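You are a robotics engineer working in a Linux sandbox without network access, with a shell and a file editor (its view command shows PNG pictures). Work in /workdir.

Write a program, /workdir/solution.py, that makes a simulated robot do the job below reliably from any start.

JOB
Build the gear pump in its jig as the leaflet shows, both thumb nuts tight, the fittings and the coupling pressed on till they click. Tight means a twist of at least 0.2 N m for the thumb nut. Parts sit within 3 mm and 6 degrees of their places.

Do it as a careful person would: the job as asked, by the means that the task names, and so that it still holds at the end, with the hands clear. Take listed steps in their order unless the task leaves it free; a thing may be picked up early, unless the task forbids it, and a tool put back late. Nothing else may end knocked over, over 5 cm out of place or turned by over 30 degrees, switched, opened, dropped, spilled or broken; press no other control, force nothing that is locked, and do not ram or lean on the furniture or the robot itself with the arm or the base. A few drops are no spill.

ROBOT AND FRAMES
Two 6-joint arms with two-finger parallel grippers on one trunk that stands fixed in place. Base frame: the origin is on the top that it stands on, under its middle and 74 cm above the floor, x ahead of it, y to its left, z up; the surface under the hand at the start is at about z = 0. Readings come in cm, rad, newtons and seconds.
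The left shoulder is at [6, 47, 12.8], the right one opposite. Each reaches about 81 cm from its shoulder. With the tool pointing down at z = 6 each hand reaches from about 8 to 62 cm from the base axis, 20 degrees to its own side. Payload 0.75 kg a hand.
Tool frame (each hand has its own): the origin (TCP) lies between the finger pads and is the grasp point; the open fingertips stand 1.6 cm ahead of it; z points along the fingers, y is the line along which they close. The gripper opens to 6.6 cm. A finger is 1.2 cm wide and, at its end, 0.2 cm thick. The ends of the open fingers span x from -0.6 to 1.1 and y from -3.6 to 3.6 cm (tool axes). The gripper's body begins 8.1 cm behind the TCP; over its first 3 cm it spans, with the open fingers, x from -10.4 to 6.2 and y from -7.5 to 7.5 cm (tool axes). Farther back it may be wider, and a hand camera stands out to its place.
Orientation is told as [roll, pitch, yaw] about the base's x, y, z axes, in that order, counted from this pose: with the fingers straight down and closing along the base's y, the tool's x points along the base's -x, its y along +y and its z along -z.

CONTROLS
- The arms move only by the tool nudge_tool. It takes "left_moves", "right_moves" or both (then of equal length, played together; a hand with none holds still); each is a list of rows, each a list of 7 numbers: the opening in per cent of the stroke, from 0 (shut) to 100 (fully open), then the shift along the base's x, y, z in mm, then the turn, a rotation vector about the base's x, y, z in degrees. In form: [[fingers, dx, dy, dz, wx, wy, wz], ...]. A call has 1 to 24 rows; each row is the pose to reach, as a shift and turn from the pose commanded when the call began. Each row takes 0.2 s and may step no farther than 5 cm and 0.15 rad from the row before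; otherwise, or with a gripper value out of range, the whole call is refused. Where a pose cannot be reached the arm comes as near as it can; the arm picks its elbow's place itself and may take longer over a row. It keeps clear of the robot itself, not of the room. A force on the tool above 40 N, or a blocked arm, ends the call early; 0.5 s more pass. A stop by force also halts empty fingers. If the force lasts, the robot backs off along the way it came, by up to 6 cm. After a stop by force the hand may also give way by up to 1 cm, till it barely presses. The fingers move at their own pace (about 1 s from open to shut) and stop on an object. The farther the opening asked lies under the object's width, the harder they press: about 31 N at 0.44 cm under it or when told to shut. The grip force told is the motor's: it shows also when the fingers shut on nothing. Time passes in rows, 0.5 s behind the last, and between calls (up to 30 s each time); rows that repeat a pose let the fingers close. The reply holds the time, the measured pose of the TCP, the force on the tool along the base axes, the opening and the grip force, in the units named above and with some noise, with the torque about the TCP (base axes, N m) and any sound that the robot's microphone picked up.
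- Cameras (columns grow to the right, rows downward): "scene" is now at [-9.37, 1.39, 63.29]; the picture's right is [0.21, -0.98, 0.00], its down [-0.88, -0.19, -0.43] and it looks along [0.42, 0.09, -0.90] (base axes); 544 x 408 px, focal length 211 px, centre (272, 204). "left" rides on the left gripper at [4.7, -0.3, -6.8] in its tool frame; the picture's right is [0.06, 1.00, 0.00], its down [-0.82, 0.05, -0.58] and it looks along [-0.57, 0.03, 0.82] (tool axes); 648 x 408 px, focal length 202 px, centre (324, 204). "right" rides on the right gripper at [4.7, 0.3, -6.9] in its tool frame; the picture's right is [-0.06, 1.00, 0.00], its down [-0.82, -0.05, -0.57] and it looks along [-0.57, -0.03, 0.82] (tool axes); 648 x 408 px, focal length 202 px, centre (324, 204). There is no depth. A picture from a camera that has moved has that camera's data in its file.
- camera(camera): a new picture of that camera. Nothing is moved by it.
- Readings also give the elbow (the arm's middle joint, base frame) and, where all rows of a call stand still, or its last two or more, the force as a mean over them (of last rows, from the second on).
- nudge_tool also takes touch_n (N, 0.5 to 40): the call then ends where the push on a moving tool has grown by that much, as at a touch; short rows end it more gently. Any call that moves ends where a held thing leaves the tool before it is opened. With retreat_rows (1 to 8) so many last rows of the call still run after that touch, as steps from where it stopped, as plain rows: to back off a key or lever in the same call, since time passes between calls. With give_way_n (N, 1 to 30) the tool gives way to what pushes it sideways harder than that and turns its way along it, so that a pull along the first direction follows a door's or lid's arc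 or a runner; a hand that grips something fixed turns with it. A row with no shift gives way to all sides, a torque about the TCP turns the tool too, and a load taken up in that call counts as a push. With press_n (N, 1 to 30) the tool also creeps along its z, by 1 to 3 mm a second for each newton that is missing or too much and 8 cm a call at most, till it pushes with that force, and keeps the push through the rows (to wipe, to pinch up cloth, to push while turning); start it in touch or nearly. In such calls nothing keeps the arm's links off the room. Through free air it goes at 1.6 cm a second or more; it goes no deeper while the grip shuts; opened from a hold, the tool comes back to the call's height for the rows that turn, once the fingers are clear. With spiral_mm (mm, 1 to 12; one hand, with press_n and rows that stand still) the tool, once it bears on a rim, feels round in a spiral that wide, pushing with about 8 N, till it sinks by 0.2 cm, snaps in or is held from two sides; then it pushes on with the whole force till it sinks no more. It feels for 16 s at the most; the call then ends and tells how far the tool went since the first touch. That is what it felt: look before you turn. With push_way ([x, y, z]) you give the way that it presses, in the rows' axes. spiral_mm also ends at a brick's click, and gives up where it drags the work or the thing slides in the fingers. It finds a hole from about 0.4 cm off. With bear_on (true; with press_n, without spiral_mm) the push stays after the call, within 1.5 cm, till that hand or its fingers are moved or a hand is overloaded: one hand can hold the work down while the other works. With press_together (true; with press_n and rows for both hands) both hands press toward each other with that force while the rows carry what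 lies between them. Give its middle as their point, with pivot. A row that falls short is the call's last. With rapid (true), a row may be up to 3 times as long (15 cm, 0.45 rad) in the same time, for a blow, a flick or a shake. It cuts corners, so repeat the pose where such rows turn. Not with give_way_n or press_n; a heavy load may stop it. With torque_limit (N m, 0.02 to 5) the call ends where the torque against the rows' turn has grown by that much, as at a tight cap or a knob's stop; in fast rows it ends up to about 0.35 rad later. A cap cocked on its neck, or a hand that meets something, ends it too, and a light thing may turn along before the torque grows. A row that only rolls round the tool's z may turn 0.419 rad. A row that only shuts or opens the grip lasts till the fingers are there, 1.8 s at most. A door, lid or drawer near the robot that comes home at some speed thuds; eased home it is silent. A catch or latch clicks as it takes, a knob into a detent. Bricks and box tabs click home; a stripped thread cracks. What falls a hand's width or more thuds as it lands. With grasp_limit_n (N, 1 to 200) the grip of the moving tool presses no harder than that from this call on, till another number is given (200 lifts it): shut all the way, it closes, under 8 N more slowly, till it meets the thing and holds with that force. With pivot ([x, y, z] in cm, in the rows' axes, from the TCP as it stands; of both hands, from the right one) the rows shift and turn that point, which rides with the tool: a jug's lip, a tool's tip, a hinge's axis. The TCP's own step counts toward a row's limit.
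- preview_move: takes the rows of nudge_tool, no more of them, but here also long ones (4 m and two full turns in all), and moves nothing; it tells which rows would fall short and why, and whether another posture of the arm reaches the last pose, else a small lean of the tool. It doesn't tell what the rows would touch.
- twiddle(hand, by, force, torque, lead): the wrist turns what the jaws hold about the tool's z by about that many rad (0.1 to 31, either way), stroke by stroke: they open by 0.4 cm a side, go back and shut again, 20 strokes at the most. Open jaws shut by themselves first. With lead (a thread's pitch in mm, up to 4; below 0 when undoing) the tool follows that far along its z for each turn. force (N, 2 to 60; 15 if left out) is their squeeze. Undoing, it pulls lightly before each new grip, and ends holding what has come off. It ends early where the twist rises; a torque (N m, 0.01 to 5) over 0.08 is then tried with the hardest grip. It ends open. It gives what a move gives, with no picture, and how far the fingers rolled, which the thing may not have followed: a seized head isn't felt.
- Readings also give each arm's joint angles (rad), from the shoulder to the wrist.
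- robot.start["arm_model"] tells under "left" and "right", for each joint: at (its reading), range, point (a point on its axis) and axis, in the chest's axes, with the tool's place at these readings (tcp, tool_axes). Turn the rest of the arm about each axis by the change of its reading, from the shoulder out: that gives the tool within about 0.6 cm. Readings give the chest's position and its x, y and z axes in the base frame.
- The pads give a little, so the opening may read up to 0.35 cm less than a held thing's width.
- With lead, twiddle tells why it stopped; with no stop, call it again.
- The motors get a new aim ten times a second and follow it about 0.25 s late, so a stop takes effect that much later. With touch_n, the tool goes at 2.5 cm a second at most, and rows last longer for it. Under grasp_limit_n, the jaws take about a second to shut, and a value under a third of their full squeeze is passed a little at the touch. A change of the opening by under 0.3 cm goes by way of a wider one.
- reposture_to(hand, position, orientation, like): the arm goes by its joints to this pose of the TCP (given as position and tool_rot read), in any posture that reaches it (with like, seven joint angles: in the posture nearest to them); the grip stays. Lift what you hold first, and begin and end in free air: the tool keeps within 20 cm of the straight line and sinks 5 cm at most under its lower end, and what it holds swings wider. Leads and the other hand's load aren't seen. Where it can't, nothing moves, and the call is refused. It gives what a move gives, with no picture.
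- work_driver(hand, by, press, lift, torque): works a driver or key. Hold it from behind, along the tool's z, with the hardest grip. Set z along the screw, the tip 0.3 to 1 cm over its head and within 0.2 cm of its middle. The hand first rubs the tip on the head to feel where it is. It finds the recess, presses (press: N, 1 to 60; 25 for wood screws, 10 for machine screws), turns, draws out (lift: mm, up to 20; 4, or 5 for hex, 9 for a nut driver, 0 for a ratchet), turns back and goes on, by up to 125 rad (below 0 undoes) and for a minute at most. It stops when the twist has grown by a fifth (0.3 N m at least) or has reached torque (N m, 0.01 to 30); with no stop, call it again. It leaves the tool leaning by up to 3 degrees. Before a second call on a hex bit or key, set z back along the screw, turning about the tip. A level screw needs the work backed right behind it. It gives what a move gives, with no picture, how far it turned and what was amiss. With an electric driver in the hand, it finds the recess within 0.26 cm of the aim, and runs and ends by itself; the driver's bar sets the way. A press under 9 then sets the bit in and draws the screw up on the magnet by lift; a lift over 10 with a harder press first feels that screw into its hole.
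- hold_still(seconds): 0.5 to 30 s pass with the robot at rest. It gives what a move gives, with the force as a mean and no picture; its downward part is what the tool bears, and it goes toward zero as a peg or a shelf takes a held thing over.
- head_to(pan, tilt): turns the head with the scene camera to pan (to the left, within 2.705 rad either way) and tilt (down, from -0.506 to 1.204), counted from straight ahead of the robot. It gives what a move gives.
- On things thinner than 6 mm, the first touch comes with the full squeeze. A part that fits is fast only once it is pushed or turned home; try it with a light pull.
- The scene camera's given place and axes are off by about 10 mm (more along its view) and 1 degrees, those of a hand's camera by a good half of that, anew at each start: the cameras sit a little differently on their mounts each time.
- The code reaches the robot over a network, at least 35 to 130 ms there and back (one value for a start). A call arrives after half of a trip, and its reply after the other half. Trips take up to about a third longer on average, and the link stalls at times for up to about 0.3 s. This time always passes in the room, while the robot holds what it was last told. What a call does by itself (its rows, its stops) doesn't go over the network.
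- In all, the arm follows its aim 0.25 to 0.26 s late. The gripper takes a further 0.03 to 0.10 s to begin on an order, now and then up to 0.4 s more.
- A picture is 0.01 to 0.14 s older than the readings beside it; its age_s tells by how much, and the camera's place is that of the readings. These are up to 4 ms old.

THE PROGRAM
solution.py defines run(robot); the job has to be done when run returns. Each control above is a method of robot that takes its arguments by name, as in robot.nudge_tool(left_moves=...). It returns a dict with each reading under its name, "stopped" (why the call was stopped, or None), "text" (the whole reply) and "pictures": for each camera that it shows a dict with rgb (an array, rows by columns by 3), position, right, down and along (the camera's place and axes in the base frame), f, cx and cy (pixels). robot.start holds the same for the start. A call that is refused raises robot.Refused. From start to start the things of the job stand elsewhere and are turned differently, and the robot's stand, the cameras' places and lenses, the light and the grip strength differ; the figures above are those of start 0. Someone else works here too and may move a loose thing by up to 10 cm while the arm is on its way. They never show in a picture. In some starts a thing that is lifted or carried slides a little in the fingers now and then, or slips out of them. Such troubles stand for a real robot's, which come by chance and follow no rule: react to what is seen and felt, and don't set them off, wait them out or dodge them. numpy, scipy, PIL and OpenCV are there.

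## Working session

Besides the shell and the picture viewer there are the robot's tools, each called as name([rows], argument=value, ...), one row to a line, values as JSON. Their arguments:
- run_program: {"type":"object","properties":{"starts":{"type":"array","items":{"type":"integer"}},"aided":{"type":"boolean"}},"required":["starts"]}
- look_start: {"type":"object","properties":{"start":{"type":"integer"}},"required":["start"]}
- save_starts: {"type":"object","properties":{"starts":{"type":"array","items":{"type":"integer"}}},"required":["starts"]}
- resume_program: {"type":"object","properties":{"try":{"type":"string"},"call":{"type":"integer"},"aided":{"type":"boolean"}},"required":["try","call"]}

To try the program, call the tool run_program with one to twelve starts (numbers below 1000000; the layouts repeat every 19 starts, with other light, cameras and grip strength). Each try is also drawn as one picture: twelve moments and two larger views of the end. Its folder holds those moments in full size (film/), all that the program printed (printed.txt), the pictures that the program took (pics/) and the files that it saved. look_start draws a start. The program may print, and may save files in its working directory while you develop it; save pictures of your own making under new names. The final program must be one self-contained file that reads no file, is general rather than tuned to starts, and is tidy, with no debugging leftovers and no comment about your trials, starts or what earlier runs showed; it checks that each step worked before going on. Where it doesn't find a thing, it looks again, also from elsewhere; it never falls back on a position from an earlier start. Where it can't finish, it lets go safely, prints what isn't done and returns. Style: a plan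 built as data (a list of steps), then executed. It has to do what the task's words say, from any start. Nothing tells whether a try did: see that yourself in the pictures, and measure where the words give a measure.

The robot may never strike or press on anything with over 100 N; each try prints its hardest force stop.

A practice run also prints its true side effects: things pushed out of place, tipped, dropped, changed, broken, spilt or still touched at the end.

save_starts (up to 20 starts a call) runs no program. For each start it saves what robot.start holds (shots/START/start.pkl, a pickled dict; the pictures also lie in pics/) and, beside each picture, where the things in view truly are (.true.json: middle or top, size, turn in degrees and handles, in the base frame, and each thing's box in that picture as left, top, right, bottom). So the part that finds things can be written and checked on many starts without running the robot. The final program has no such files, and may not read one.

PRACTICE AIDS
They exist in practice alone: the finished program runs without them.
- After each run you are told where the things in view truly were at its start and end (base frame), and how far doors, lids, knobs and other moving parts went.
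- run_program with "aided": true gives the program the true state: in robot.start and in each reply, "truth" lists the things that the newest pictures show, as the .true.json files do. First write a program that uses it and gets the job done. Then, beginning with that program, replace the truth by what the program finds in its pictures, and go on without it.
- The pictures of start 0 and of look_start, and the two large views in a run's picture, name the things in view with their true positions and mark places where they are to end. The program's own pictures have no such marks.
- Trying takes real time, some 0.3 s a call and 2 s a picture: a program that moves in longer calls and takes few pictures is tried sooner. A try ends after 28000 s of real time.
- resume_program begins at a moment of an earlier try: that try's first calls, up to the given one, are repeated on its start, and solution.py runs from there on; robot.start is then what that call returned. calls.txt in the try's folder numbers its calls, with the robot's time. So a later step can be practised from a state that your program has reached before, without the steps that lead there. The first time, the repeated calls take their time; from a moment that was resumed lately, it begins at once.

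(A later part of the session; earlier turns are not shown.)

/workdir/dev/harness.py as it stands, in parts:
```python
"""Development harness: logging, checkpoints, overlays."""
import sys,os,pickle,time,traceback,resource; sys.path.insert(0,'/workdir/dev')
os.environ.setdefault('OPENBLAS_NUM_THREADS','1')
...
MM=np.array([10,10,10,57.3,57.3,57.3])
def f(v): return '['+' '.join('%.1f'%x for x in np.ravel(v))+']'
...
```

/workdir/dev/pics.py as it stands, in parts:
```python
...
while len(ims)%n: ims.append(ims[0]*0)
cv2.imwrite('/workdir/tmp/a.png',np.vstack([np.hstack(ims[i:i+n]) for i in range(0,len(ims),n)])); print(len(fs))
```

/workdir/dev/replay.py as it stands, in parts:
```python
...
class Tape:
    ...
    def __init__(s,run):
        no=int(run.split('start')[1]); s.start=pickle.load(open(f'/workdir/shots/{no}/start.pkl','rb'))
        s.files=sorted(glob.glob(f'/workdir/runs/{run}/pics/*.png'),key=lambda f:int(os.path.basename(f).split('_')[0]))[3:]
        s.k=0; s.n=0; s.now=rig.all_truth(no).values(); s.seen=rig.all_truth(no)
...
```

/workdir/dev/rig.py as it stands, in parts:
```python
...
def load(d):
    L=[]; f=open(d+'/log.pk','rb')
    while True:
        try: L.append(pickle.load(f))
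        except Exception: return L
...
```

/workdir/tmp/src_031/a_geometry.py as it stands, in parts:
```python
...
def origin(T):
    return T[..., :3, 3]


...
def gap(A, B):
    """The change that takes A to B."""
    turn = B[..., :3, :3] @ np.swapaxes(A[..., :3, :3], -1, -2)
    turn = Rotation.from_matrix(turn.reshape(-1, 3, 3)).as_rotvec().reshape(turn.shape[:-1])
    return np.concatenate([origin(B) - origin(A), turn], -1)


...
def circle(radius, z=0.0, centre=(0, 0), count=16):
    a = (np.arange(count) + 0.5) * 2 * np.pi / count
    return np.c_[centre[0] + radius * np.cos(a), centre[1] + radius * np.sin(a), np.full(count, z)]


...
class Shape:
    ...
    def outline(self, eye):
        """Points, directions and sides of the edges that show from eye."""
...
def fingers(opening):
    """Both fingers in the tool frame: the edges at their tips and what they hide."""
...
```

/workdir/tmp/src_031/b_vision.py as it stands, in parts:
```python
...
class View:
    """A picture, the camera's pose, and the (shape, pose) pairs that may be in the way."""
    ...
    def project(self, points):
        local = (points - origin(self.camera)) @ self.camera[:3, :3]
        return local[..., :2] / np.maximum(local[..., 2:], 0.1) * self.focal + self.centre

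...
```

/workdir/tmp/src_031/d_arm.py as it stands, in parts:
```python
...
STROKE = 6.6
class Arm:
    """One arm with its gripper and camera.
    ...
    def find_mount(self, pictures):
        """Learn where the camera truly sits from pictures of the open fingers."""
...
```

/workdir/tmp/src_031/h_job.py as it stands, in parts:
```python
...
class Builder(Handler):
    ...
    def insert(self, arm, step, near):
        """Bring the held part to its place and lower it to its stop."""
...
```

```bash
cd /workdir; sed -n '/^def fingers/,/^$/p' dev/src/a_geometry.py; sed -n '/^FINGER/,/^def fingers/p' dev/src/a_geometry.py | head -40; cat > tmp/f1.py <<'E'
import sys; sys.path.insert(0,'/workdir/dev')
from harness import *
ims=[]
for no in sys.argv[1:]:
  start=pickle.load(open(f'/workdir/shots/{no}/start.pkl','rb'))
  class R: pass
  R.start=start
  for side in('left','right'):
    a=Arm(R,side); a.find_mount([a.lens]); v=View(a.lens,a.mount); sh=fingers(STROKE)
    pts=sh.outline(origin(a.mount))[0]; px=v.project(pts)
    im=cv2.resize(np.uint8(255*(v.rgb[:,:,::-1]/255.)**0.6),None,fx=2.4,fy=2.4,interpolation=cv2.INTER_CUBIC)
    for q in px: cv2.circle(im,tuple(np.round((q+.5)*2.4-.5).astype(int).tolist()),1,(0,255,0),-1)
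    im=im[::-1,::-1][:620].copy(); cv2.putText(im,f'{no} {side} '+f(gap(a.told_mount,a.mount)*MM),(600,30),0,0.7,(0,255,255),2); ims.append(im)
cv2.imwrite('/workdir/tmp/a.png',np.vstack(ims))
E
./py tmp/f1.py 85
```

```text
def fingers(opening):
    """Both fingers in the tool frame: the edges at their tips and what they hide."""
    shape = Shape(0.15)
    for sign in (1, -1):
        def placed(points):
            return (np.array(points) + [0, opening / 2, 0]) * [1, sign, 1]
        front, tip, heel, back = placed(FINGER_EDGE)
        for a, b, trim in ((front, tip, 0.35), (tip, heel, 0.22), (heel, back, 0.25)):
            shape.line(*(b, a)[::sign], side=-1, trim=trim)
        shape.solids += [Solid(placed(FINGER_BLADE)), Solid(placed(FINGER_ROOT))]
    return shape

FINGER_EDGE = [(1.58, 1.835, -2), (0.8, 0.05, 1.97), (-0.16, -0.01, 1.81), (-1.57, 0.385, -2)]
FINGER_BLADE = FINGER_EDGE + [(2.3, 0.75, -5.5), (2.25, 3.3, -5.5), (-2.9, 0.75, -5.5), (-2.9, 3.1, -5.5)]
FINGER_ROOT = [(1.8, 0.55, -2.9), (1.8, 2.3, -2.9), (3.3, 0.6, -4), (3.3, 2.9, -4), (3.8, 0.8, -5.2), (3.8, 3.3, -5.2),
               (3, 0.8, -9), (3, 3.3, -9), (-2.9, 0.75, -5.5), (-2.9, 3.3, -5.5), (-2.9, 0.8, -9), (-2.9, 3.3, -9)]
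```

View /workdir/tmp/a.png

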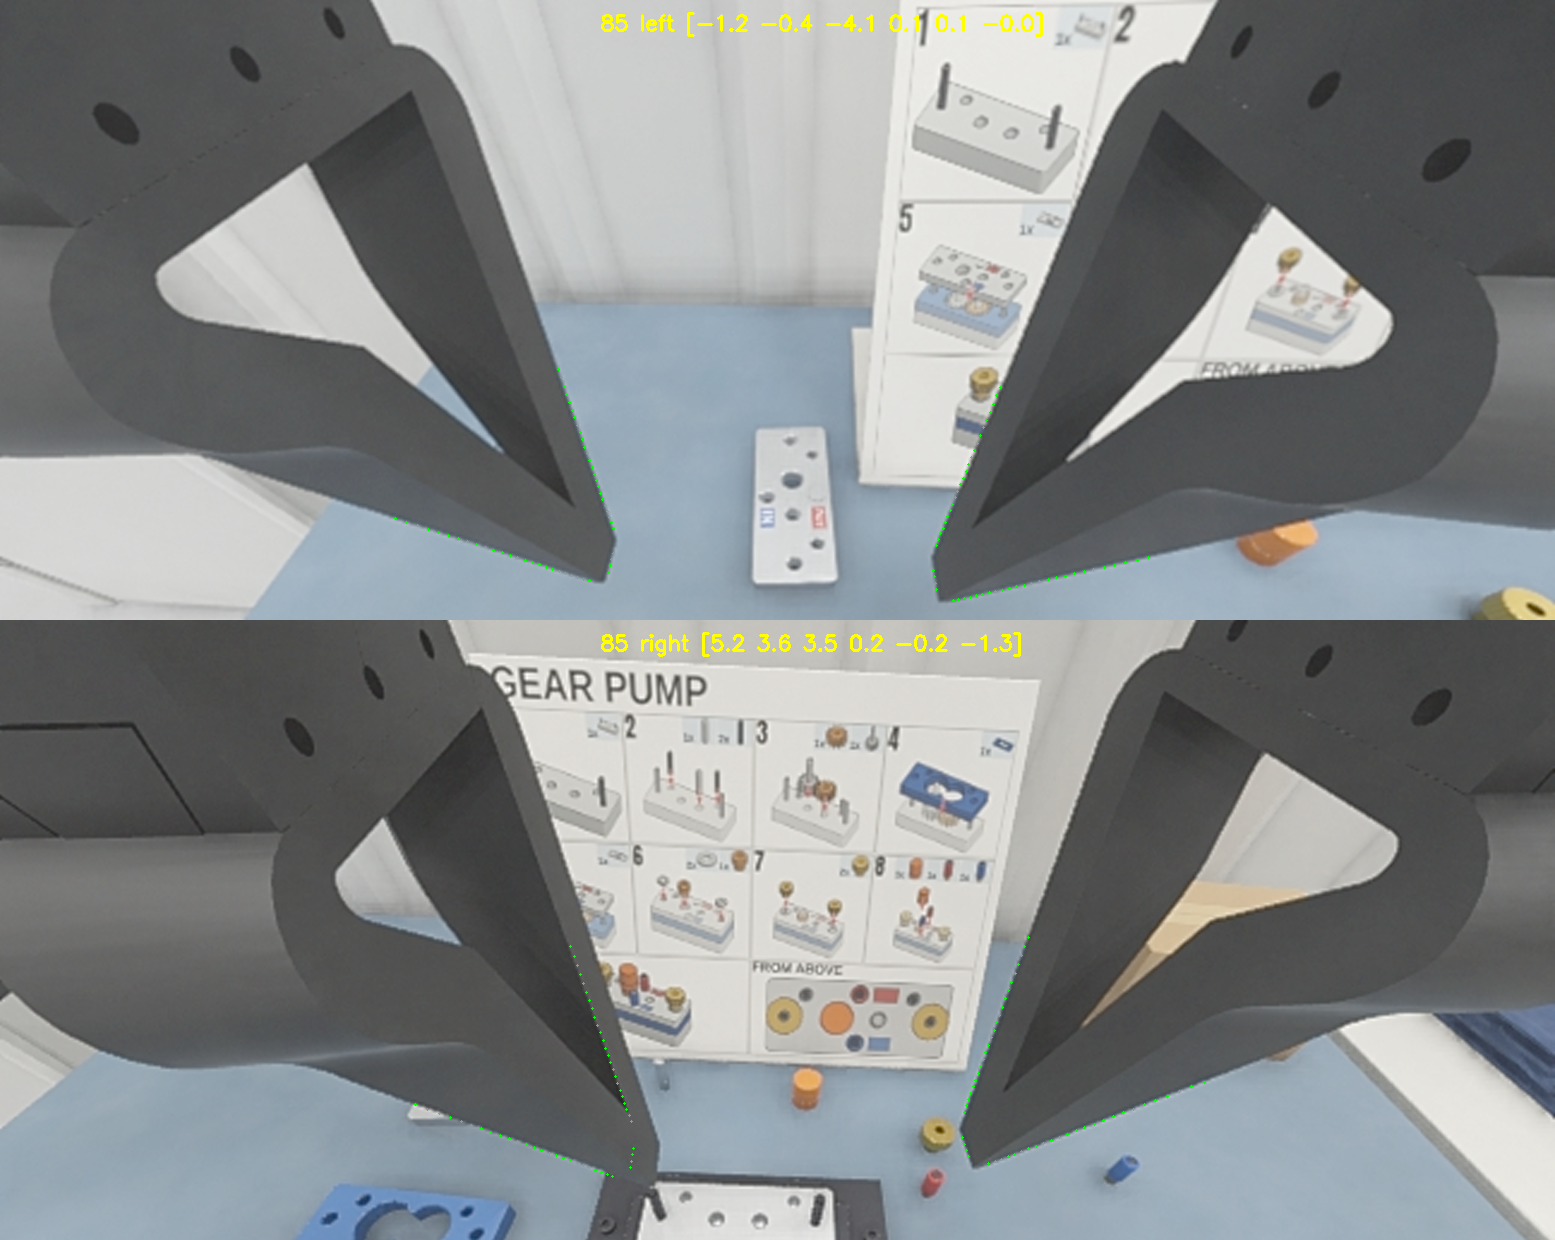

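save_starts(starts=[69,70,71,72,73,74,75,77,78,79,80,81,82,84,86,87,57,58,59,60])

```text
shots/69: start.pkl, pics/000_scene.true.json, pics/000_right.true.json, pics/000_left.true.json
shots/70: start.pkl, pics/000_scene.true.json, pics/000_right.true.json, pics/000_left.true.json
shots/71: start.pkl, pics/000_scene.true.json, pics/000_right.true.json, pics/000_left.true.json
shots/72: start.pkl, pics/000_scene.true.json, pics/000_right.true.json, pics/000_left.true.json
shots/73: start.pkl, pics/000_scene.true.json, pics/000_right.true.json, pics/000_left.true.json
shots/74: start.pkl, pics/000_scene.true.json, pics/000_right.true.json, pics/000_left.true.json
shots/75: start.pkl, pics/000_scene.true.json, pics/000_right.true.json, pics/000_left.true.json
shots/77: start.pkl, pics/000_scene.true.json, pics/000_right.true.json, pics/000_left.true.json
shots/78: start.pkl, pics/000_scene.true.json, pics/000_right.true.json, pics/000_left.true.json
shots/79: start.pkl, pics/000_scene.true.json, pics/000_right.true.json, pics/000_left.true.json
shots/80: start.pkl, pics/000_scene.true.json, pics/000_right.true.json, pics/000_left.true.json
shots/81: start.pkl, pics/000_scene.true.json, pics/000_right.true.json, pics/000_left.true.json
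shots/82: start.pkl, pics/000_scene.true.json, pics/000_right.true.json, pics/000_left.true.json
shots/84: start.pkl, pics/000_scene.true.json, pics/000_right.true.json, pics/000_left.true.json
shots/86: start.pkl, pics/000_scene.true.json, pics/000_right.true.json, pics/000_left.true.json
shots/87: start.pkl, pics/000_scene.true.json, pics/000_right.true.json, pics/000_left.true.json
shots/57: start.pkl, pics/000_scene.true.json, pics/000_right.true.json, pics/000_left.true.json
shots/58: start.pkl, pics/000_scene.true.json, pics/000_right.true.json, pics/000_left.true.json
shots/59: start.pkl, pics/000_scene.true.json, pics/000_right.true.json, pics/000_left.true.json
shots/60: start.pkl, pics/000_scene.true.json, pics/000_right.true.json, pics/000_left.true.json
```

save_starts(starts=[38,39,40,41,42,43,44,45,46,47,48,49,50,51,52,53,54,55,56,61])

```text
shots/38: start.pkl, pics/000_scene.true.json, pics/000_right.true.json, pics/000_left.true.json
shots/39: start.pkl, pics/000_scene.true.json, pics/000_right.true.json, pics/000_left.true.json
shots/40: start.pkl, pics/000_scene.true.json, pics/000_right.true.json, pics/000_left.true.json
shots/41: start.pkl, pics/000_scene.true.json, pics/000_right.true.json, pics/000_left.true.json
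shots/42: start.pkl, pics/000_scene.true.json, pics/000_right.true.json, pics/000_left.true.json
shots/43: start.pkl, pics/000_scene.true.json, pics/000_right.true.json, pics/000_left.true.json
shots/44: start.pkl, pics/000_scene.true.json, pics/000_right.true.json, pics/000_left.true.json
shots/45: start.pkl, pics/000_scene.true.json, pics/000_right.true.json, pics/000_left.true.json
shots/46: start.pkl, pics/000_scene.true.json, pics/000_right.true.json, pics/000_left.true.json
shots/47: start.pkl, pics/000_scene.true.json, pics/000_right.true.json, pics/000_left.true.json
shots/48: start.pkl, pics/000_scene.true.json, pics/000_right.true.json, pics/000_left.true.json
shots/49: start.pkl, pics/000_scene.true.json, pics/000_right.true.json, pics/000_left.true.json
shots/50: start.pkl, pics/000_scene.true.json, pics/000_right.true.json, pics/000_left.true.json
shots/51: start.pkl, pics/000_scene.true.json, pics/000_right.true.json, pics/000_left.true.json
shots/52: start.pkl, pics/000_scene.true.json, pics/000_right.true.json, pics/000_left.true.json
shots/53: start.pkl, pics/000_scene.true.json, pics/000_right.true.json, pics/000_left.true.json
shots/54: start.pkl, pics/000_scene.true.json, pics/000_right.true.json, pics/000_left.true.json
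shots/55: start.pkl, pics/000_scene.true.json, pics/000_right.true.json, pics/000_left.true.json
shots/56: start.pkl, pics/000_scene.true.json, pics/000_right.true.json, pics/000_left.true.json
shots/61: start.pkl, pics/000_scene.true.json, pics/000_right.true.json, pics/000_left.true.json
```

```bash
cd /workdir; wc -l dev/src/*.py; cmp dev/pump.py solution.py && echo same; cat dev/src/a_geometry.py dev/src/b_vision.py
```

```text
   239 dev/src/a_geometry.py
   274 dev/src/b_vision.py
   228 dev/src/c_parts.py
   235 dev/src/d_arm.py
   157 dev/src/e_bench.py
   301 dev/src/f_finding.py
   222 dev/src/g_handling.py
   262 dev/src/h_job.py
  1918 total
same
"""Build the gear pump in its jig.

Lengths are in cm and angles in rad; a pose is a 4x4 matrix. The job is the list PLAN at the
end of this file. Both arms are first calibrated by looking at their own fingers and at the jig;
each part is then found, picked, measured in the hand, fitted and checked with the hand camera.
"""
from contextlib import suppress
from dataclasses import dataclass, replace
from functools import cached_property, lru_cache

import cv2
import numpy as np
from scipy.spatial import ConvexHull
from scipy.spatial.transform import Rotation

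X, Y, Z = np.eye(3)
DOWN = np.diag([-1.0, 1.0, -1.0, 1.0])


class Trouble(Exception):
    """Something did not go as it should."""


class Lost(Trouble):
    """A thing is not where it was thought to be."""

    def __init__(self, thing, how="is not where it was"):
        super().__init__(f"the {thing.kind.name} {how}")
        self.thing = thing


class Missing(Exception):
    """The job cannot be finished."""


# ---------------------------------------------------------------- poses

def pose(shift=(0, 0, 0), turn=(0, 0, 0)):
    shift, turn = np.broadcast_arrays(np.asarray(shift, float), np.asarray(turn, float))
    T = np.zeros(shift.shape[:-1] + (4, 4))
    T[..., :3, :3] = Rotation.from_rotvec(np.array(turn.reshape(-1, 3))).as_matrix().reshape(turn.shape + (3,))
    T[..., :3, 3] = shift
    T[..., 3, 3] = 1
    return T


def about(axis, angle):
    return pose(turn=np.multiply.outer(angle, axis))


def along(axis, length):
    return pose(np.multiply.outer(length, axis))


def inv(T):
    return np.linalg.inv(T)


def origin(T):
    return T[..., :3, 3]


def carry(T, points):
    """Points (n, 3) of the frame or frames T, in the frame that T is given in."""
    return points @ np.swapaxes(T[..., :3, :3], -1, -2) + T[..., None, :3, 3]


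def moved(T, change):
    """T shifted by change[:3] and turned about its own origin by change[3:], in outer axes."""
    change = np.asarray(change, float)
    result = pose(turn=change[..., 3:]) @ T
    result[..., :3, 3] = origin(T) + change[..., :3]
    return result


def gap(A, B):
    """The change that takes A to B."""
    turn = B[..., :3, :3] @ np.swapaxes(A[..., :3, :3], -1, -2)
    turn = Rotation.from_matrix(turn.reshape(-1, 3, 3)).as_rotvec().reshape(turn.shape[:-1])
    return np.concatenate([origin(B) - origin(A), turn], -1)


def norm(v):
    return np.sqrt(np.einsum("...i,...i", v, v))


def unit(v):
    return v / np.maximum(norm(v), 1e-9)[..., None]


def heading(T):
    return np.arctan2(T[1, 0], T[0, 0])


def tilt(T):
    return np.arccos(np.clip(T[..., 2, 2], -1, 1))


def wrapped(angle, period=2 * np.pi):
    return (angle + period / 2) % period - period / 2


def circle(radius, z=0.0, centre=(0, 0), count=16):
    a = (np.arange(count) + 0.5) * 2 * np.pi / count
    return np.c_[centre[0] + radius * np.cos(a), centre[1] + radius * np.sin(a), np.full(count, z)]


def lattice(*axes):
    return np.stack(np.meshgrid(*axes, indexing="ij"), -1).reshape(-1, len(axes)).astype(float)


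# ---------------------------------------------------------------- shapes

class Solid:
    """A convex body, as the planes that bound it."""

    def __init__(self, corners):
        self.corners = np.asarray(corners, float)
        planes = np.unique(ConvexHull(self.corners).equations.round(6), axis=0)
        self.normals, self.offsets = planes[:, :3], planes[:, 3]
        self.centre = self.corners.mean(0)
        self.radius = norm(self.corners - self.centre).max()

    def distance(self, points):
        return (points @ self.normals.T + self.offsets).max(-1)

    def hides(self, points, eye, margin):
        """Which of the points cannot be seen from eye for this body, grown by margin."""
        start = points @ self.normals.T + self.offsets - margin
        rate = (eye - points) @ self.normals.T
        cut = -start / np.where(np.abs(rate) < 1e-9, 1e-9, rate)
        enter = np.where(rate <= -1e-9, cut, 0).max(1)
        leave = np.where(rate > -1e-9, cut, 1).min(1)
        return np.maximum(enter, 0) < np.minimum(leave, 1)


class Shape:
    """What a thing looks like (edges) and what room it takes (solids), in its own frame.

    An edge's side is +1 where the thing is lighter than what lies beyond the edge, -1 where it
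    is darker and 0 where that is not known. Edges run anticlockwise as seen from above. One with
    a rim of +1 (upper) or -1 (lower) counts only where it is an outline; it may be rounded.
    """

    def __init__(self, spacing=0.15):
        self.spacing = spacing
        self.edges = np.zeros((0, 9))
        self.walls = []
        self.solids = []

    def add(self, points, ways, side, rim, rounding):
        ways = np.broadcast_to(ways, points.shape)
        self.edges = np.r_[self.edges, np.c_[points, ways, np.tile([side, rim, rounding], (len(points), 1))]]
        return self

    def line(self, a, b, side=0, trim=0.0, rim=0, rounding=0.0):
        a, b = np.array(a, float), np.array(b, float)
        way, length = unit(b - a), norm(b - a) - 2 * trim
        count = max(1, round(length / self.spacing))
        return self.add(a + np.outer(trim + (np.arange(count) + 0.5) * length / count, way), way, side, rim, rounding)

    def ring(self, radius, z, centre=(0, 0), side=0, rim=0, rounding=0.0):
        points = circle(radius, z, centre, max(16, round(2 * np.pi * radius / self.spacing)))
        return self.add(points, np.cross(Z, unit(points - [*centre, z])), side, rim, rounding)

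    def frame(self, half_x, half_y, z, side=0, rim=0, centre=(0, 0), trim=0.5):
        corners = list(np.array([(1, -1, 0), (1, 1, 0), (-1, 1, 0), (-1, -1, 0)]) * (half_x, half_y, 0) + (*centre, z))
        for a, b in zip(corners, corners[1:] + corners[:1]):
            self.line(a, b, side, trim, rim)
        return self

    def box(self, half_x, half_y, low, high, centre=(0, 0)):
        self.solids.append(Solid(lattice((-half_x, half_x), (-half_y, half_y), (low, high)) + (*centre, 0)))
        return self

    def post(self, radius, low, high, centre=(0, 0), rounding=0.0):
        levels = [(radius - rounding, low), (radius, low + rounding), (radius, high - rounding), (radius - rounding, high)]
        self.solids.append(Solid(np.concatenate([circle(r, z, centre) for r, z in levels])))
        return self

    def drum(self, radius, low, high, rounding=0.0, side=0, ends=(-1, 1)):
        """A post with its outline."""
        for end in ends:
            z = high - rounding if end > 0 else low + rounding
            self.ring(radius - rounding, z, side=side, rim=end, rounding=rounding)
        self.walls.append((radius, low + rounding, high - rounding, side))
        return self.post(radius, low, high, rounding=rounding)

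    def join(self, other, T, edges=True):
        if edges:
            self.edges = np.r_[self.edges, np.c_[carry(T, other.edges[:, :3]), other.edges[:, 3:6] @ T[:3, :3].T, other.edges[:, 6:]]]
        self.solids += [Solid(carry(T, solid.corners)) for solid in other.solids]
        return self

    @property
    def corners(self):
        return np.concatenate([solid.corners for solid in self.solids])

    def outline(self, eye):
        """Points, directions and sides of the edges that show from eye."""
        points, ways, sides, rims, roundings = np.split(self.edges, [3, 6, 7, 8], 1)
        sight, out = eye - points, np.cross(ways, Z)
        shown = (rims[:, 0] == 0) | (rims[:, 0] * sight[:, 2] * (sight * out).sum(1) < 0)
        bulge = unit(np.cross(ways, sight))
        bulge *= np.sign((bulge * (out + rims * Z)).sum(1, keepdims=True))
        edges = [np.c_[points + roundings * bulge, ways * np.sign(sight[:, 2:]), sides][shown]]
        toward = eye * [1, 1, 0]
        for radius, low, high, side in self.walls:
            if norm(toward) > 1.5 * radius:
                heights = np.arange(low + 0.1, high - 0.05, self.spacing)
                for sign in (1, -1):
                    out = about(Z, sign * np.arccos(radius / norm(toward)))[:3, :3] @ unit(toward)
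                    edges.append(np.c_[radius * out + np.outer(heights, Z), np.tile([0, 0, sign, side], (len(heights), 1))])
        edges = np.concatenate(edges)
        for solid in self.solids:
            edges = edges[~solid.hides(edges[:, :3], eye, -0.02)]
        return edges[:, :3], edges[:, 3:6], edges[:, 6]

    def distance(self, points):
        return np.min([solid.distance(points) for solid in self.solids], 0)


def fingers(opening):
    """Both fingers in the tool frame: the edges at their tips and what they hide."""
    shape = Shape(0.15)
    for sign in (1, -1):
        def placed(points):
            return (np.array(points) + [0, opening / 2, 0]) * [1, sign, 1]
        front, tip, heel, back = placed(FINGER_EDGE)
        for a, b, trim in ((front, tip, 0.35), (tip, heel, 0.22), (heel, back, 0.25)):
            shape.line(*(b, a)[::sign], side=-1, trim=trim)
        shape.solids += [Solid(placed(FINGER_BLADE)), Solid(placed(FINGER_ROOT))]
    return shape


FINGER_EDGE = [(1.58, 1.835, -2), (0.8, 0.05, 1.97), (-0.16, -0.01, 1.81), (-1.57, 0.385, -2)]
FINGER_BLADE = FINGER_EDGE + [(2.3, 0.75, -5.5), (2.25, 3.3, -5.5), (-2.9, 0.75, -5.5), (-2.9, 3.1, -5.5)]
FINGER_ROOT = [(1.8, 0.55, -2.9), (1.8, 2.3, -2.9), (3.3, 0.6, -4), (3.3, 2.9, -4), (3.8, 0.8, -5.2), (3.8, 3.3, -5.2),
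               (3, 0.8, -9), (3, 3.3, -9), (-2.9, 0.75, -5.5), (-2.9, 3.3, -5.5), (-2.9, 0.8, -9), (-2.9, 3.3, -9)]


# ---------------------------------------------------------------- pictures

def camera_pose(picture):
    u, _, vt = np.linalg.svd(np.array([picture["right"], picture["down"], picture["along"]], float).T)
    T = pose(picture["position"])
    T[:3, :3] = u @ vt
    return T


def ramp(values, low, high):
    return np.clip((values - low) / (high - low), 0, 1)


def unhidden(points, eye, things):
    """Which of the points show from eye past these (shape, pose) pairs."""
    clear, sights = np.ones(len(points), bool), unit(points - eye)
    for shape, T in things:
        local = carry(inv(T), np.r_[points, [eye]])
        for solid in shape.solids:
            toward = T[:3, :3] @ (solid.centre - local[-1])
            near = clear & ((sights @ toward) ** 2 > toward @ toward - (solid.radius + 0.1) ** 2)
            if near.any():
                clear[near] = ~solid.hides(local[:-1][near], local[-1], 0.04)
    return clear


class View:
    """A picture, the camera's pose, and the (shape, pose) pairs that may be in the way."""

    def __init__(self, picture, camera, blockers=()):
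        self.rgb = np.asarray(picture["rgb"])
        self.size = self.rgb.shape[:2]
        self.focal = picture["f"]
        self.centre = np.array([picture["cx"], picture["cy"]]) - 0.5
        self.camera = camera
        self.blockers = list(blockers)

    @property
    @lru_cache(maxsize=4)
    def image(self):
        return cv2.GaussianBlur(self.rgb.astype(np.float32), (0, 0), 0.7)

    @cached_property
    def paints(self):
        """How much each pixel looks like each paint (up to 255), with the mat's colour as the measure."""
        pixels = self.project(lattice(np.arange(0, 50, 0.5), np.arange(-40, 40, 0.5), [0]))
        column, row = np.unique(pixels[self.inside(pixels)].astype(int), axis=0).T
        colours = self.image[row, column] + 8
        warmth = np.log(colours[:, 0] / colours[:, 2])
        colours = colours[(warmth < -0.12) & (warmth > -0.6) & (colours[:, 1] > 50)]
        mat = np.median(colours, 0) if len(colours) > 30 else np.array([110, 127, 147])
        red, green, blue = np.moveaxis((self.image + 8) / mat * [0.865, 1, 1.155], -1, 0).astype(np.float32)
        warmth, light = np.log(red / blue), np.log((red + green + blue) / 3)
        hue, warm = (green - blue) / np.maximum(red - blue, 1e-3) + green / red, ramp(warmth, 0.17, 0.45)
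        grey = ramp(warmth, -0.21, -0.11) * (1 - warm)

        def tinted(low, high):
            return warm * ramp(hue, low - 0.09, low + 0.09) * ramp(hue, high + 0.09, high - 0.09)
        paints = {"blue": ramp(warmth, -0.42, -0.62), "red": tinted(0, 0.78), "orange": tinted(0.78, 1.16),
                  "bronze": tinted(1.13, 1.43), "brass": tinted(1.4, 2.1), "steel": grey * ramp(light, -0.6, -0.25),
                  "white": grey * ramp(light, 0.05, 0.35), "mat": ramp(np.abs(warmth + 0.29), 0.17, 0.08), "warm": warm,
                  "black": ramp(light, -0.45, -0.8) * (1 - warm) * ramp(warmth, -0.45, -0.3)}
        return {name: (255 * values).astype(np.uint8) for name, values in paints.items()}

    @cached_property
    def grain(self):
        """For each pixel, the way that the colour changes (as twice its angle); nearly 127 long from a faint edge on."""
        across, down = (cv2.Sobel(self.image, -1, *order, scale=1 / 8) for order in ((1, 0), (0, 1)))
        grain = np.stack([(across ** 2 - down ** 2).sum(2), 2 * (across * down).sum(2)], -1)
        return np.rint(127 * grain / (norm(grain)[..., None] + FAINT ** 2)).astype(np.int8)

    def covered(self, things, margin):
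        """The pixels that these (shape, pose) pairs cover, grown by a margin in pixels."""
        mask = np.zeros(self.size, np.uint8)
        for shape, T in things:
            for solid in shape.solids:
                local = carry(inv(self.camera) @ T, solid.corners)
                ahead, behind = local[local[:, 2] > 0.5], local[local[:, 2] <= 0.5]
                shares = (ahead[:, None, 2:] - 0.5) / (ahead[:, None, 2:] - behind[:, 2:])
                local = np.r_[ahead, (ahead[:, None] + shares * (behind - ahead[:, None])).reshape(-1, 3)]
                if len(local):
                    cv2.fillConvexPoly(mask, cv2.convexHull(np.rint(self.project(carry(self.camera, local))).astype(np.int32)), 1)
        return cv2.dilate(mask, np.ones((2 * margin + 1,) * 2, np.uint8)) > 0

    def overlook(self, things):
        """Take no more notice of the edges of these (shape, pose) pairs."""
        mask = np.ones(self.size, np.int8)
        for shape, T in things:
            points, ways, _ = shape.outline(origin(inv(T) @ self.camera))
            pixels = self.project(carry(T, np.r_[points, points + shape.spacing / 2 * ways]))
            for pixel in np.rint(pixels[self.inside(pixels, 0)]).astype(int).tolist():
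                cv2.circle(mask, pixel, 2, 0, -1)
        self.grain = self.grain * mask[..., None]
        return self

    def project(self, points):
        local = (points - origin(self.camera)) @ self.camera[:3, :3]
        return local[..., :2] / np.maximum(local[..., 2:], 0.1) * self.focal + self.centre

    def inside(self, pixels, border=4):
        column, row, (height, width) = pixels[..., 0], pixels[..., 1], self.size
        return (column > border) & (row > border) & (column < width - 1 - border) & (row < height - 1 - border)

    def sees(self, points, others=()):
        return self.inside(self.project(points)) & unhidden(points, origin(self.camera), [*self.blockers, *others])

    def read(self, image, pixels):
        """The image's nearest values at any array of pixels; 0 outside of it."""
        column, row = np.moveaxis(np.rint(pixels).astype(int), -1, 0)
        height, width = image.shape[:2]
        inside = self.inside(pixels, 0)
        return image[row.clip(0, height - 1), column.clip(0, width - 1)] * (inside if image.ndim == 2 else inside[..., None])

    def trace(self, T, points, ways):
        """Edge points as pixels, with their outward normals and how much of their length shows."""
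        pixels = self.project(carry(T, points))
        tangents = self.project(carry(T, points + 0.01 * ways)) - pixels
        lengths = norm(tangents)
        return pixels, unit(tangents)[..., ::-1] * [-1, 1], lengths / lengths.max(-1, keepdims=True).clip(1e-9)

    def match(self, shape, T, reach, others=()):
        """For each edge point in sight: the point, the nearest edge in the picture, its normal, strength and share."""
        points, ways, sides = shape.outline(origin(inv(T) @ self.camera))
        clear = self.sees(carry(T, points), others)
        points, ways, sides = points[clear], ways[clear], sides[clear]
        if not len(points):
            return points, np.zeros((0, 2)), np.zeros((0, 2)), np.zeros(0), np.zeros(0)
        pixels, normals, shares = self.trace(T, points, ways)
        steps = np.arange(-reach - 1, reach + 1.01, 0.5)
        grid = (pixels[:, None] + normals[:, None] * steps[:, None]).astype(np.float32)
        profile = cv2.remap(self.image, grid[..., 0], grid[..., 1], cv2.INTER_CUBIC, borderMode=cv2.BORDER_REPLICATE)
        change = profile[:, 2:] - profile[:, :-2]
        slope = norm(change) * (change.sum(2) * sides[:, None] <= 0)
        middle, steps = slope[:, 1:-1], steps[2:-2]
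        peaks = middle * (middle >= slope[:, :-2]) * (middle >= slope[:, 2:])
        rows, best = np.arange(len(points)), np.argmax(np.sqrt(peaks) * np.exp(-0.5 * (steps / reach) ** 2), 1)
        a, b, c = (slope[rows, best + k] for k in range(3))
        offsets = steps[best] + 0.5 * np.clip(0.5 * (a - c) / np.minimum(a - 2 * b + c, -1e-6), -1, 1)
        offsets += GLARE * change[rows, best + 1].sum(1) / np.maximum(b * 3 ** 0.5, 1e-6)
        return points, pixels + normals * offsets[:, None], normals, peaks[rows, best], shares


GLARE = 0.15        # pixels by which a light face seems to reach beyond its edge
SWELL = 0.2         # pixels by which all edges of a thing may seem to lie farther out or in
FAINT = 5.0         # the weakest change of colour per pixel that counts as an edge


@dataclass
class Fit:
    pose: np.ndarray
    covariance: np.ndarray
    information: np.ndarray     # what the edges alone tell of the pose
    support: float              # the share of the edges in sight that were found in place
    count: int                  # how many edge points were in sight
    merit: float = 0.0          # how like the thing the pictures are: over 1 where it stands out well


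def spread(shift, turn, axes=np.eye(4)):
    """The covariance of a pose, from standard deviations along and about the given axes."""
    return turned(np.diag(np.r_[np.broadcast_to(shift, 3), np.broadcast_to(turn, 3)] ** 2), axes)


def turned(covariance, T):
    """The covariance of a pose given in T's axes, in the axes that T is given in."""
    R = np.kron(np.eye(2), T[:3, :3])
    return R @ covariance @ R.T


def pivoted(covariance, T, point):
    """The covariance of the pose T, from that of its shift and turn about one of its points."""
    lever = np.eye(6)
    lever[:3, 3:] = np.cross(np.eye(3), T[:3, :3] @ point)
    return lever @ covariance @ lever.T


def best_of(fits):
    return max(fits, key=lambda found: found.merit)


def fit(views, shape, expected, covariance, start=None, reaches=(4, 3, 2, 1.5), others=()):
    """The pose near the expected one at which the shape's edges lie on those in the pictures."""
    T, prior = expected if start is None else start, inv(covariance)
    for reach in reaches:
        matches = [view.match(shape, T, reach, others) for view in views]
        strength, lengths = (np.concatenate([match[k] for match in matches]) for k in (3, 4))
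        swell = 0.0
        for scale in (reach / 2, reach / 3, reach / 4):
            misses, slopes = [], []
            for view, (points, pixels, normals, *_) in zip(views, matches):
                world = carry(T, points)
                local = carry(inv(view.camera), world)
                depth = np.maximum(local[:, 2:], 0.1)
                pull = np.c_[normals, -(normals * local[:, :2] / depth).sum(1)] * view.focal / depth
                pull = pull @ view.camera[:3, :3].T
                misses.append(((pixels - view.project(world)) * normals).sum(1))
                slopes.append(np.c_[pull, np.cross(world - origin(T), pull)])
            misses, slopes = np.concatenate(misses), np.concatenate(slopes)
            weights = (strength > FAINT) * np.minimum(strength / 20, 1) * lengths / (1 + ((misses - swell) / scale) ** 2) / 0.6 ** 2
            shares = weights / (weights.sum() + SWELL ** -2)
            weighted = (slopes - shares @ slopes).T * weights
            information = weighted @ slopes
            step = np.linalg.solve(information + prior, weighted @ misses + prior @ gap(T, expected))
            T, swell = moved(T, step), shares @ (misses - slopes @ step)
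    found = (strength > FAINT) & (np.abs(misses) < 0.7)
    return Fit(T, inv(information + prior), information, found @ lengths / max(lengths.sum(), 1e-9), len(found))


def climb(score, expected, covariance, count=400):
    """The pose that scores best, by ever narrower sampling round the expected one."""
    random, root = np.random.default_rng(0), np.linalg.cholesky(covariance)
    best = np.zeros((1, 6))
    for width, size in ((1.2, count), (0.5, count // 2), (0.25, 300), (0.12, 200), (0.06, 100)):
        draws = np.r_[best, best[random.integers(len(best), size=size)] + random.normal(size=(size, 6)) * width]
        scores = score(moved(expected, draws @ root.T)) - 0.004 * (draws ** 2).sum(1)
        best = draws[np.argsort(-scores)[:8]]
    return moved(expected, root @ best[0])


def contrast(view, shape, T, width):
    """A score for poses near T: how far the edges with a known side show it, that many pixels out."""
    points, ways, sides = shape.outline(origin(inv(T) @ view.camera))
    chosen = np.flatnonzero(view.sees(carry(T, points)) & (sides != 0))
    chosen = chosen[::max(1, len(chosen) // 120)]
    points, ways, sides = points[chosen], ways[chosen], sides[chosen]
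    light = cv2.GaussianBlur(np.log(view.image.sum(2) + 30), (0, 0), width / 2)

    def score(poses):
        pixels, normals, _ = view.trace(poses, points, ways)
        out = normals * width
        steps = (view.read(light, pixels - out) - view.read(light, pixels + out)) * view.inside(pixels, width + 1)
        return np.clip(steps * sides, -0.5, 0.5).sum(-1) / max(len(points), 1)
    return score


def likeness(view, kind, T, blur, others=()):
    """A score for poses near T: how well the picture's edges and paints agree with the kind's."""
    eye = origin(inv(T) @ view.camera)
    points, ways, _ = kind.shape.outline(eye)
    chosen = np.flatnonzero(view.sees(carry(T, points), others))
    shown = min(len(chosen) / max(0.3 * len(points), 1), 1)
    chosen = chosen[np.random.default_rng(0).permutation(len(chosen))[:90]]
    points, ways, grain = points[chosen], ways[chosen], cv2.GaussianBlur(view.grain / np.float32(127), (0, 0), blur)
    marks = kind.silhouette(eye) if kind.marks and tilt(T) > 0.3 and kind.turns > 2 else kind.marks
    marks = [(paint, spots[view.sees(carry(T, spots), others)], weight) for paint, spots, weight in marks]

    def score(poses):
        total = np.zeros(len(poses))
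        if len(points):
            pixels, normals, lengths = view.trace(poses, points, ways)
            doubled = np.stack([normals[..., 0] ** 2 - normals[..., 1] ** 2, 2 * normals[..., 0] * normals[..., 1]], -1)
            total += ((view.read(grain, pixels) * doubled).sum(-1) * lengths).sum(-1) / lengths.sum(-1)
        for paint, spots, weight in marks:
            if len(spots):
                painted = view.read(view.paints[paint], view.project(carry(poses, spots))).mean(-1) / 255
                total += (0.6 if weight > 0 else 0.3) * weight * painted
        return shown * total
    return score


def joint_likeness(views, kind, T, blur, others=()):
    scores = [likeness(view, kind, T, blur, others) for view in views]
    return lambda poses: np.mean([score(poses) for score in scores], 0)


def recognise(views, kind, expected, covariance, others=()):
    """Search for a thing round its expected pose. Returns its fit, with how like it the pictures are there."""
    reach = np.sqrt(covariance[:3, :3].trace()) * views[0].focal / norm(origin(expected) - origin(views[0].camera))
    score = joint_likeness(views, kind, expected, np.clip(reach / 6, 1, 2.5), others)
    start = climb(score, expected, covariance, int(np.clip(150 * reach, 400, 2000)))
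    found = fit(views, kind.shape, expected, covariance, start, (3, 2, 1.5), others)
    found.merit = joint_likeness(views, kind, found.pose, 0.8, others)(found.pose[None])[0]
    return found
```

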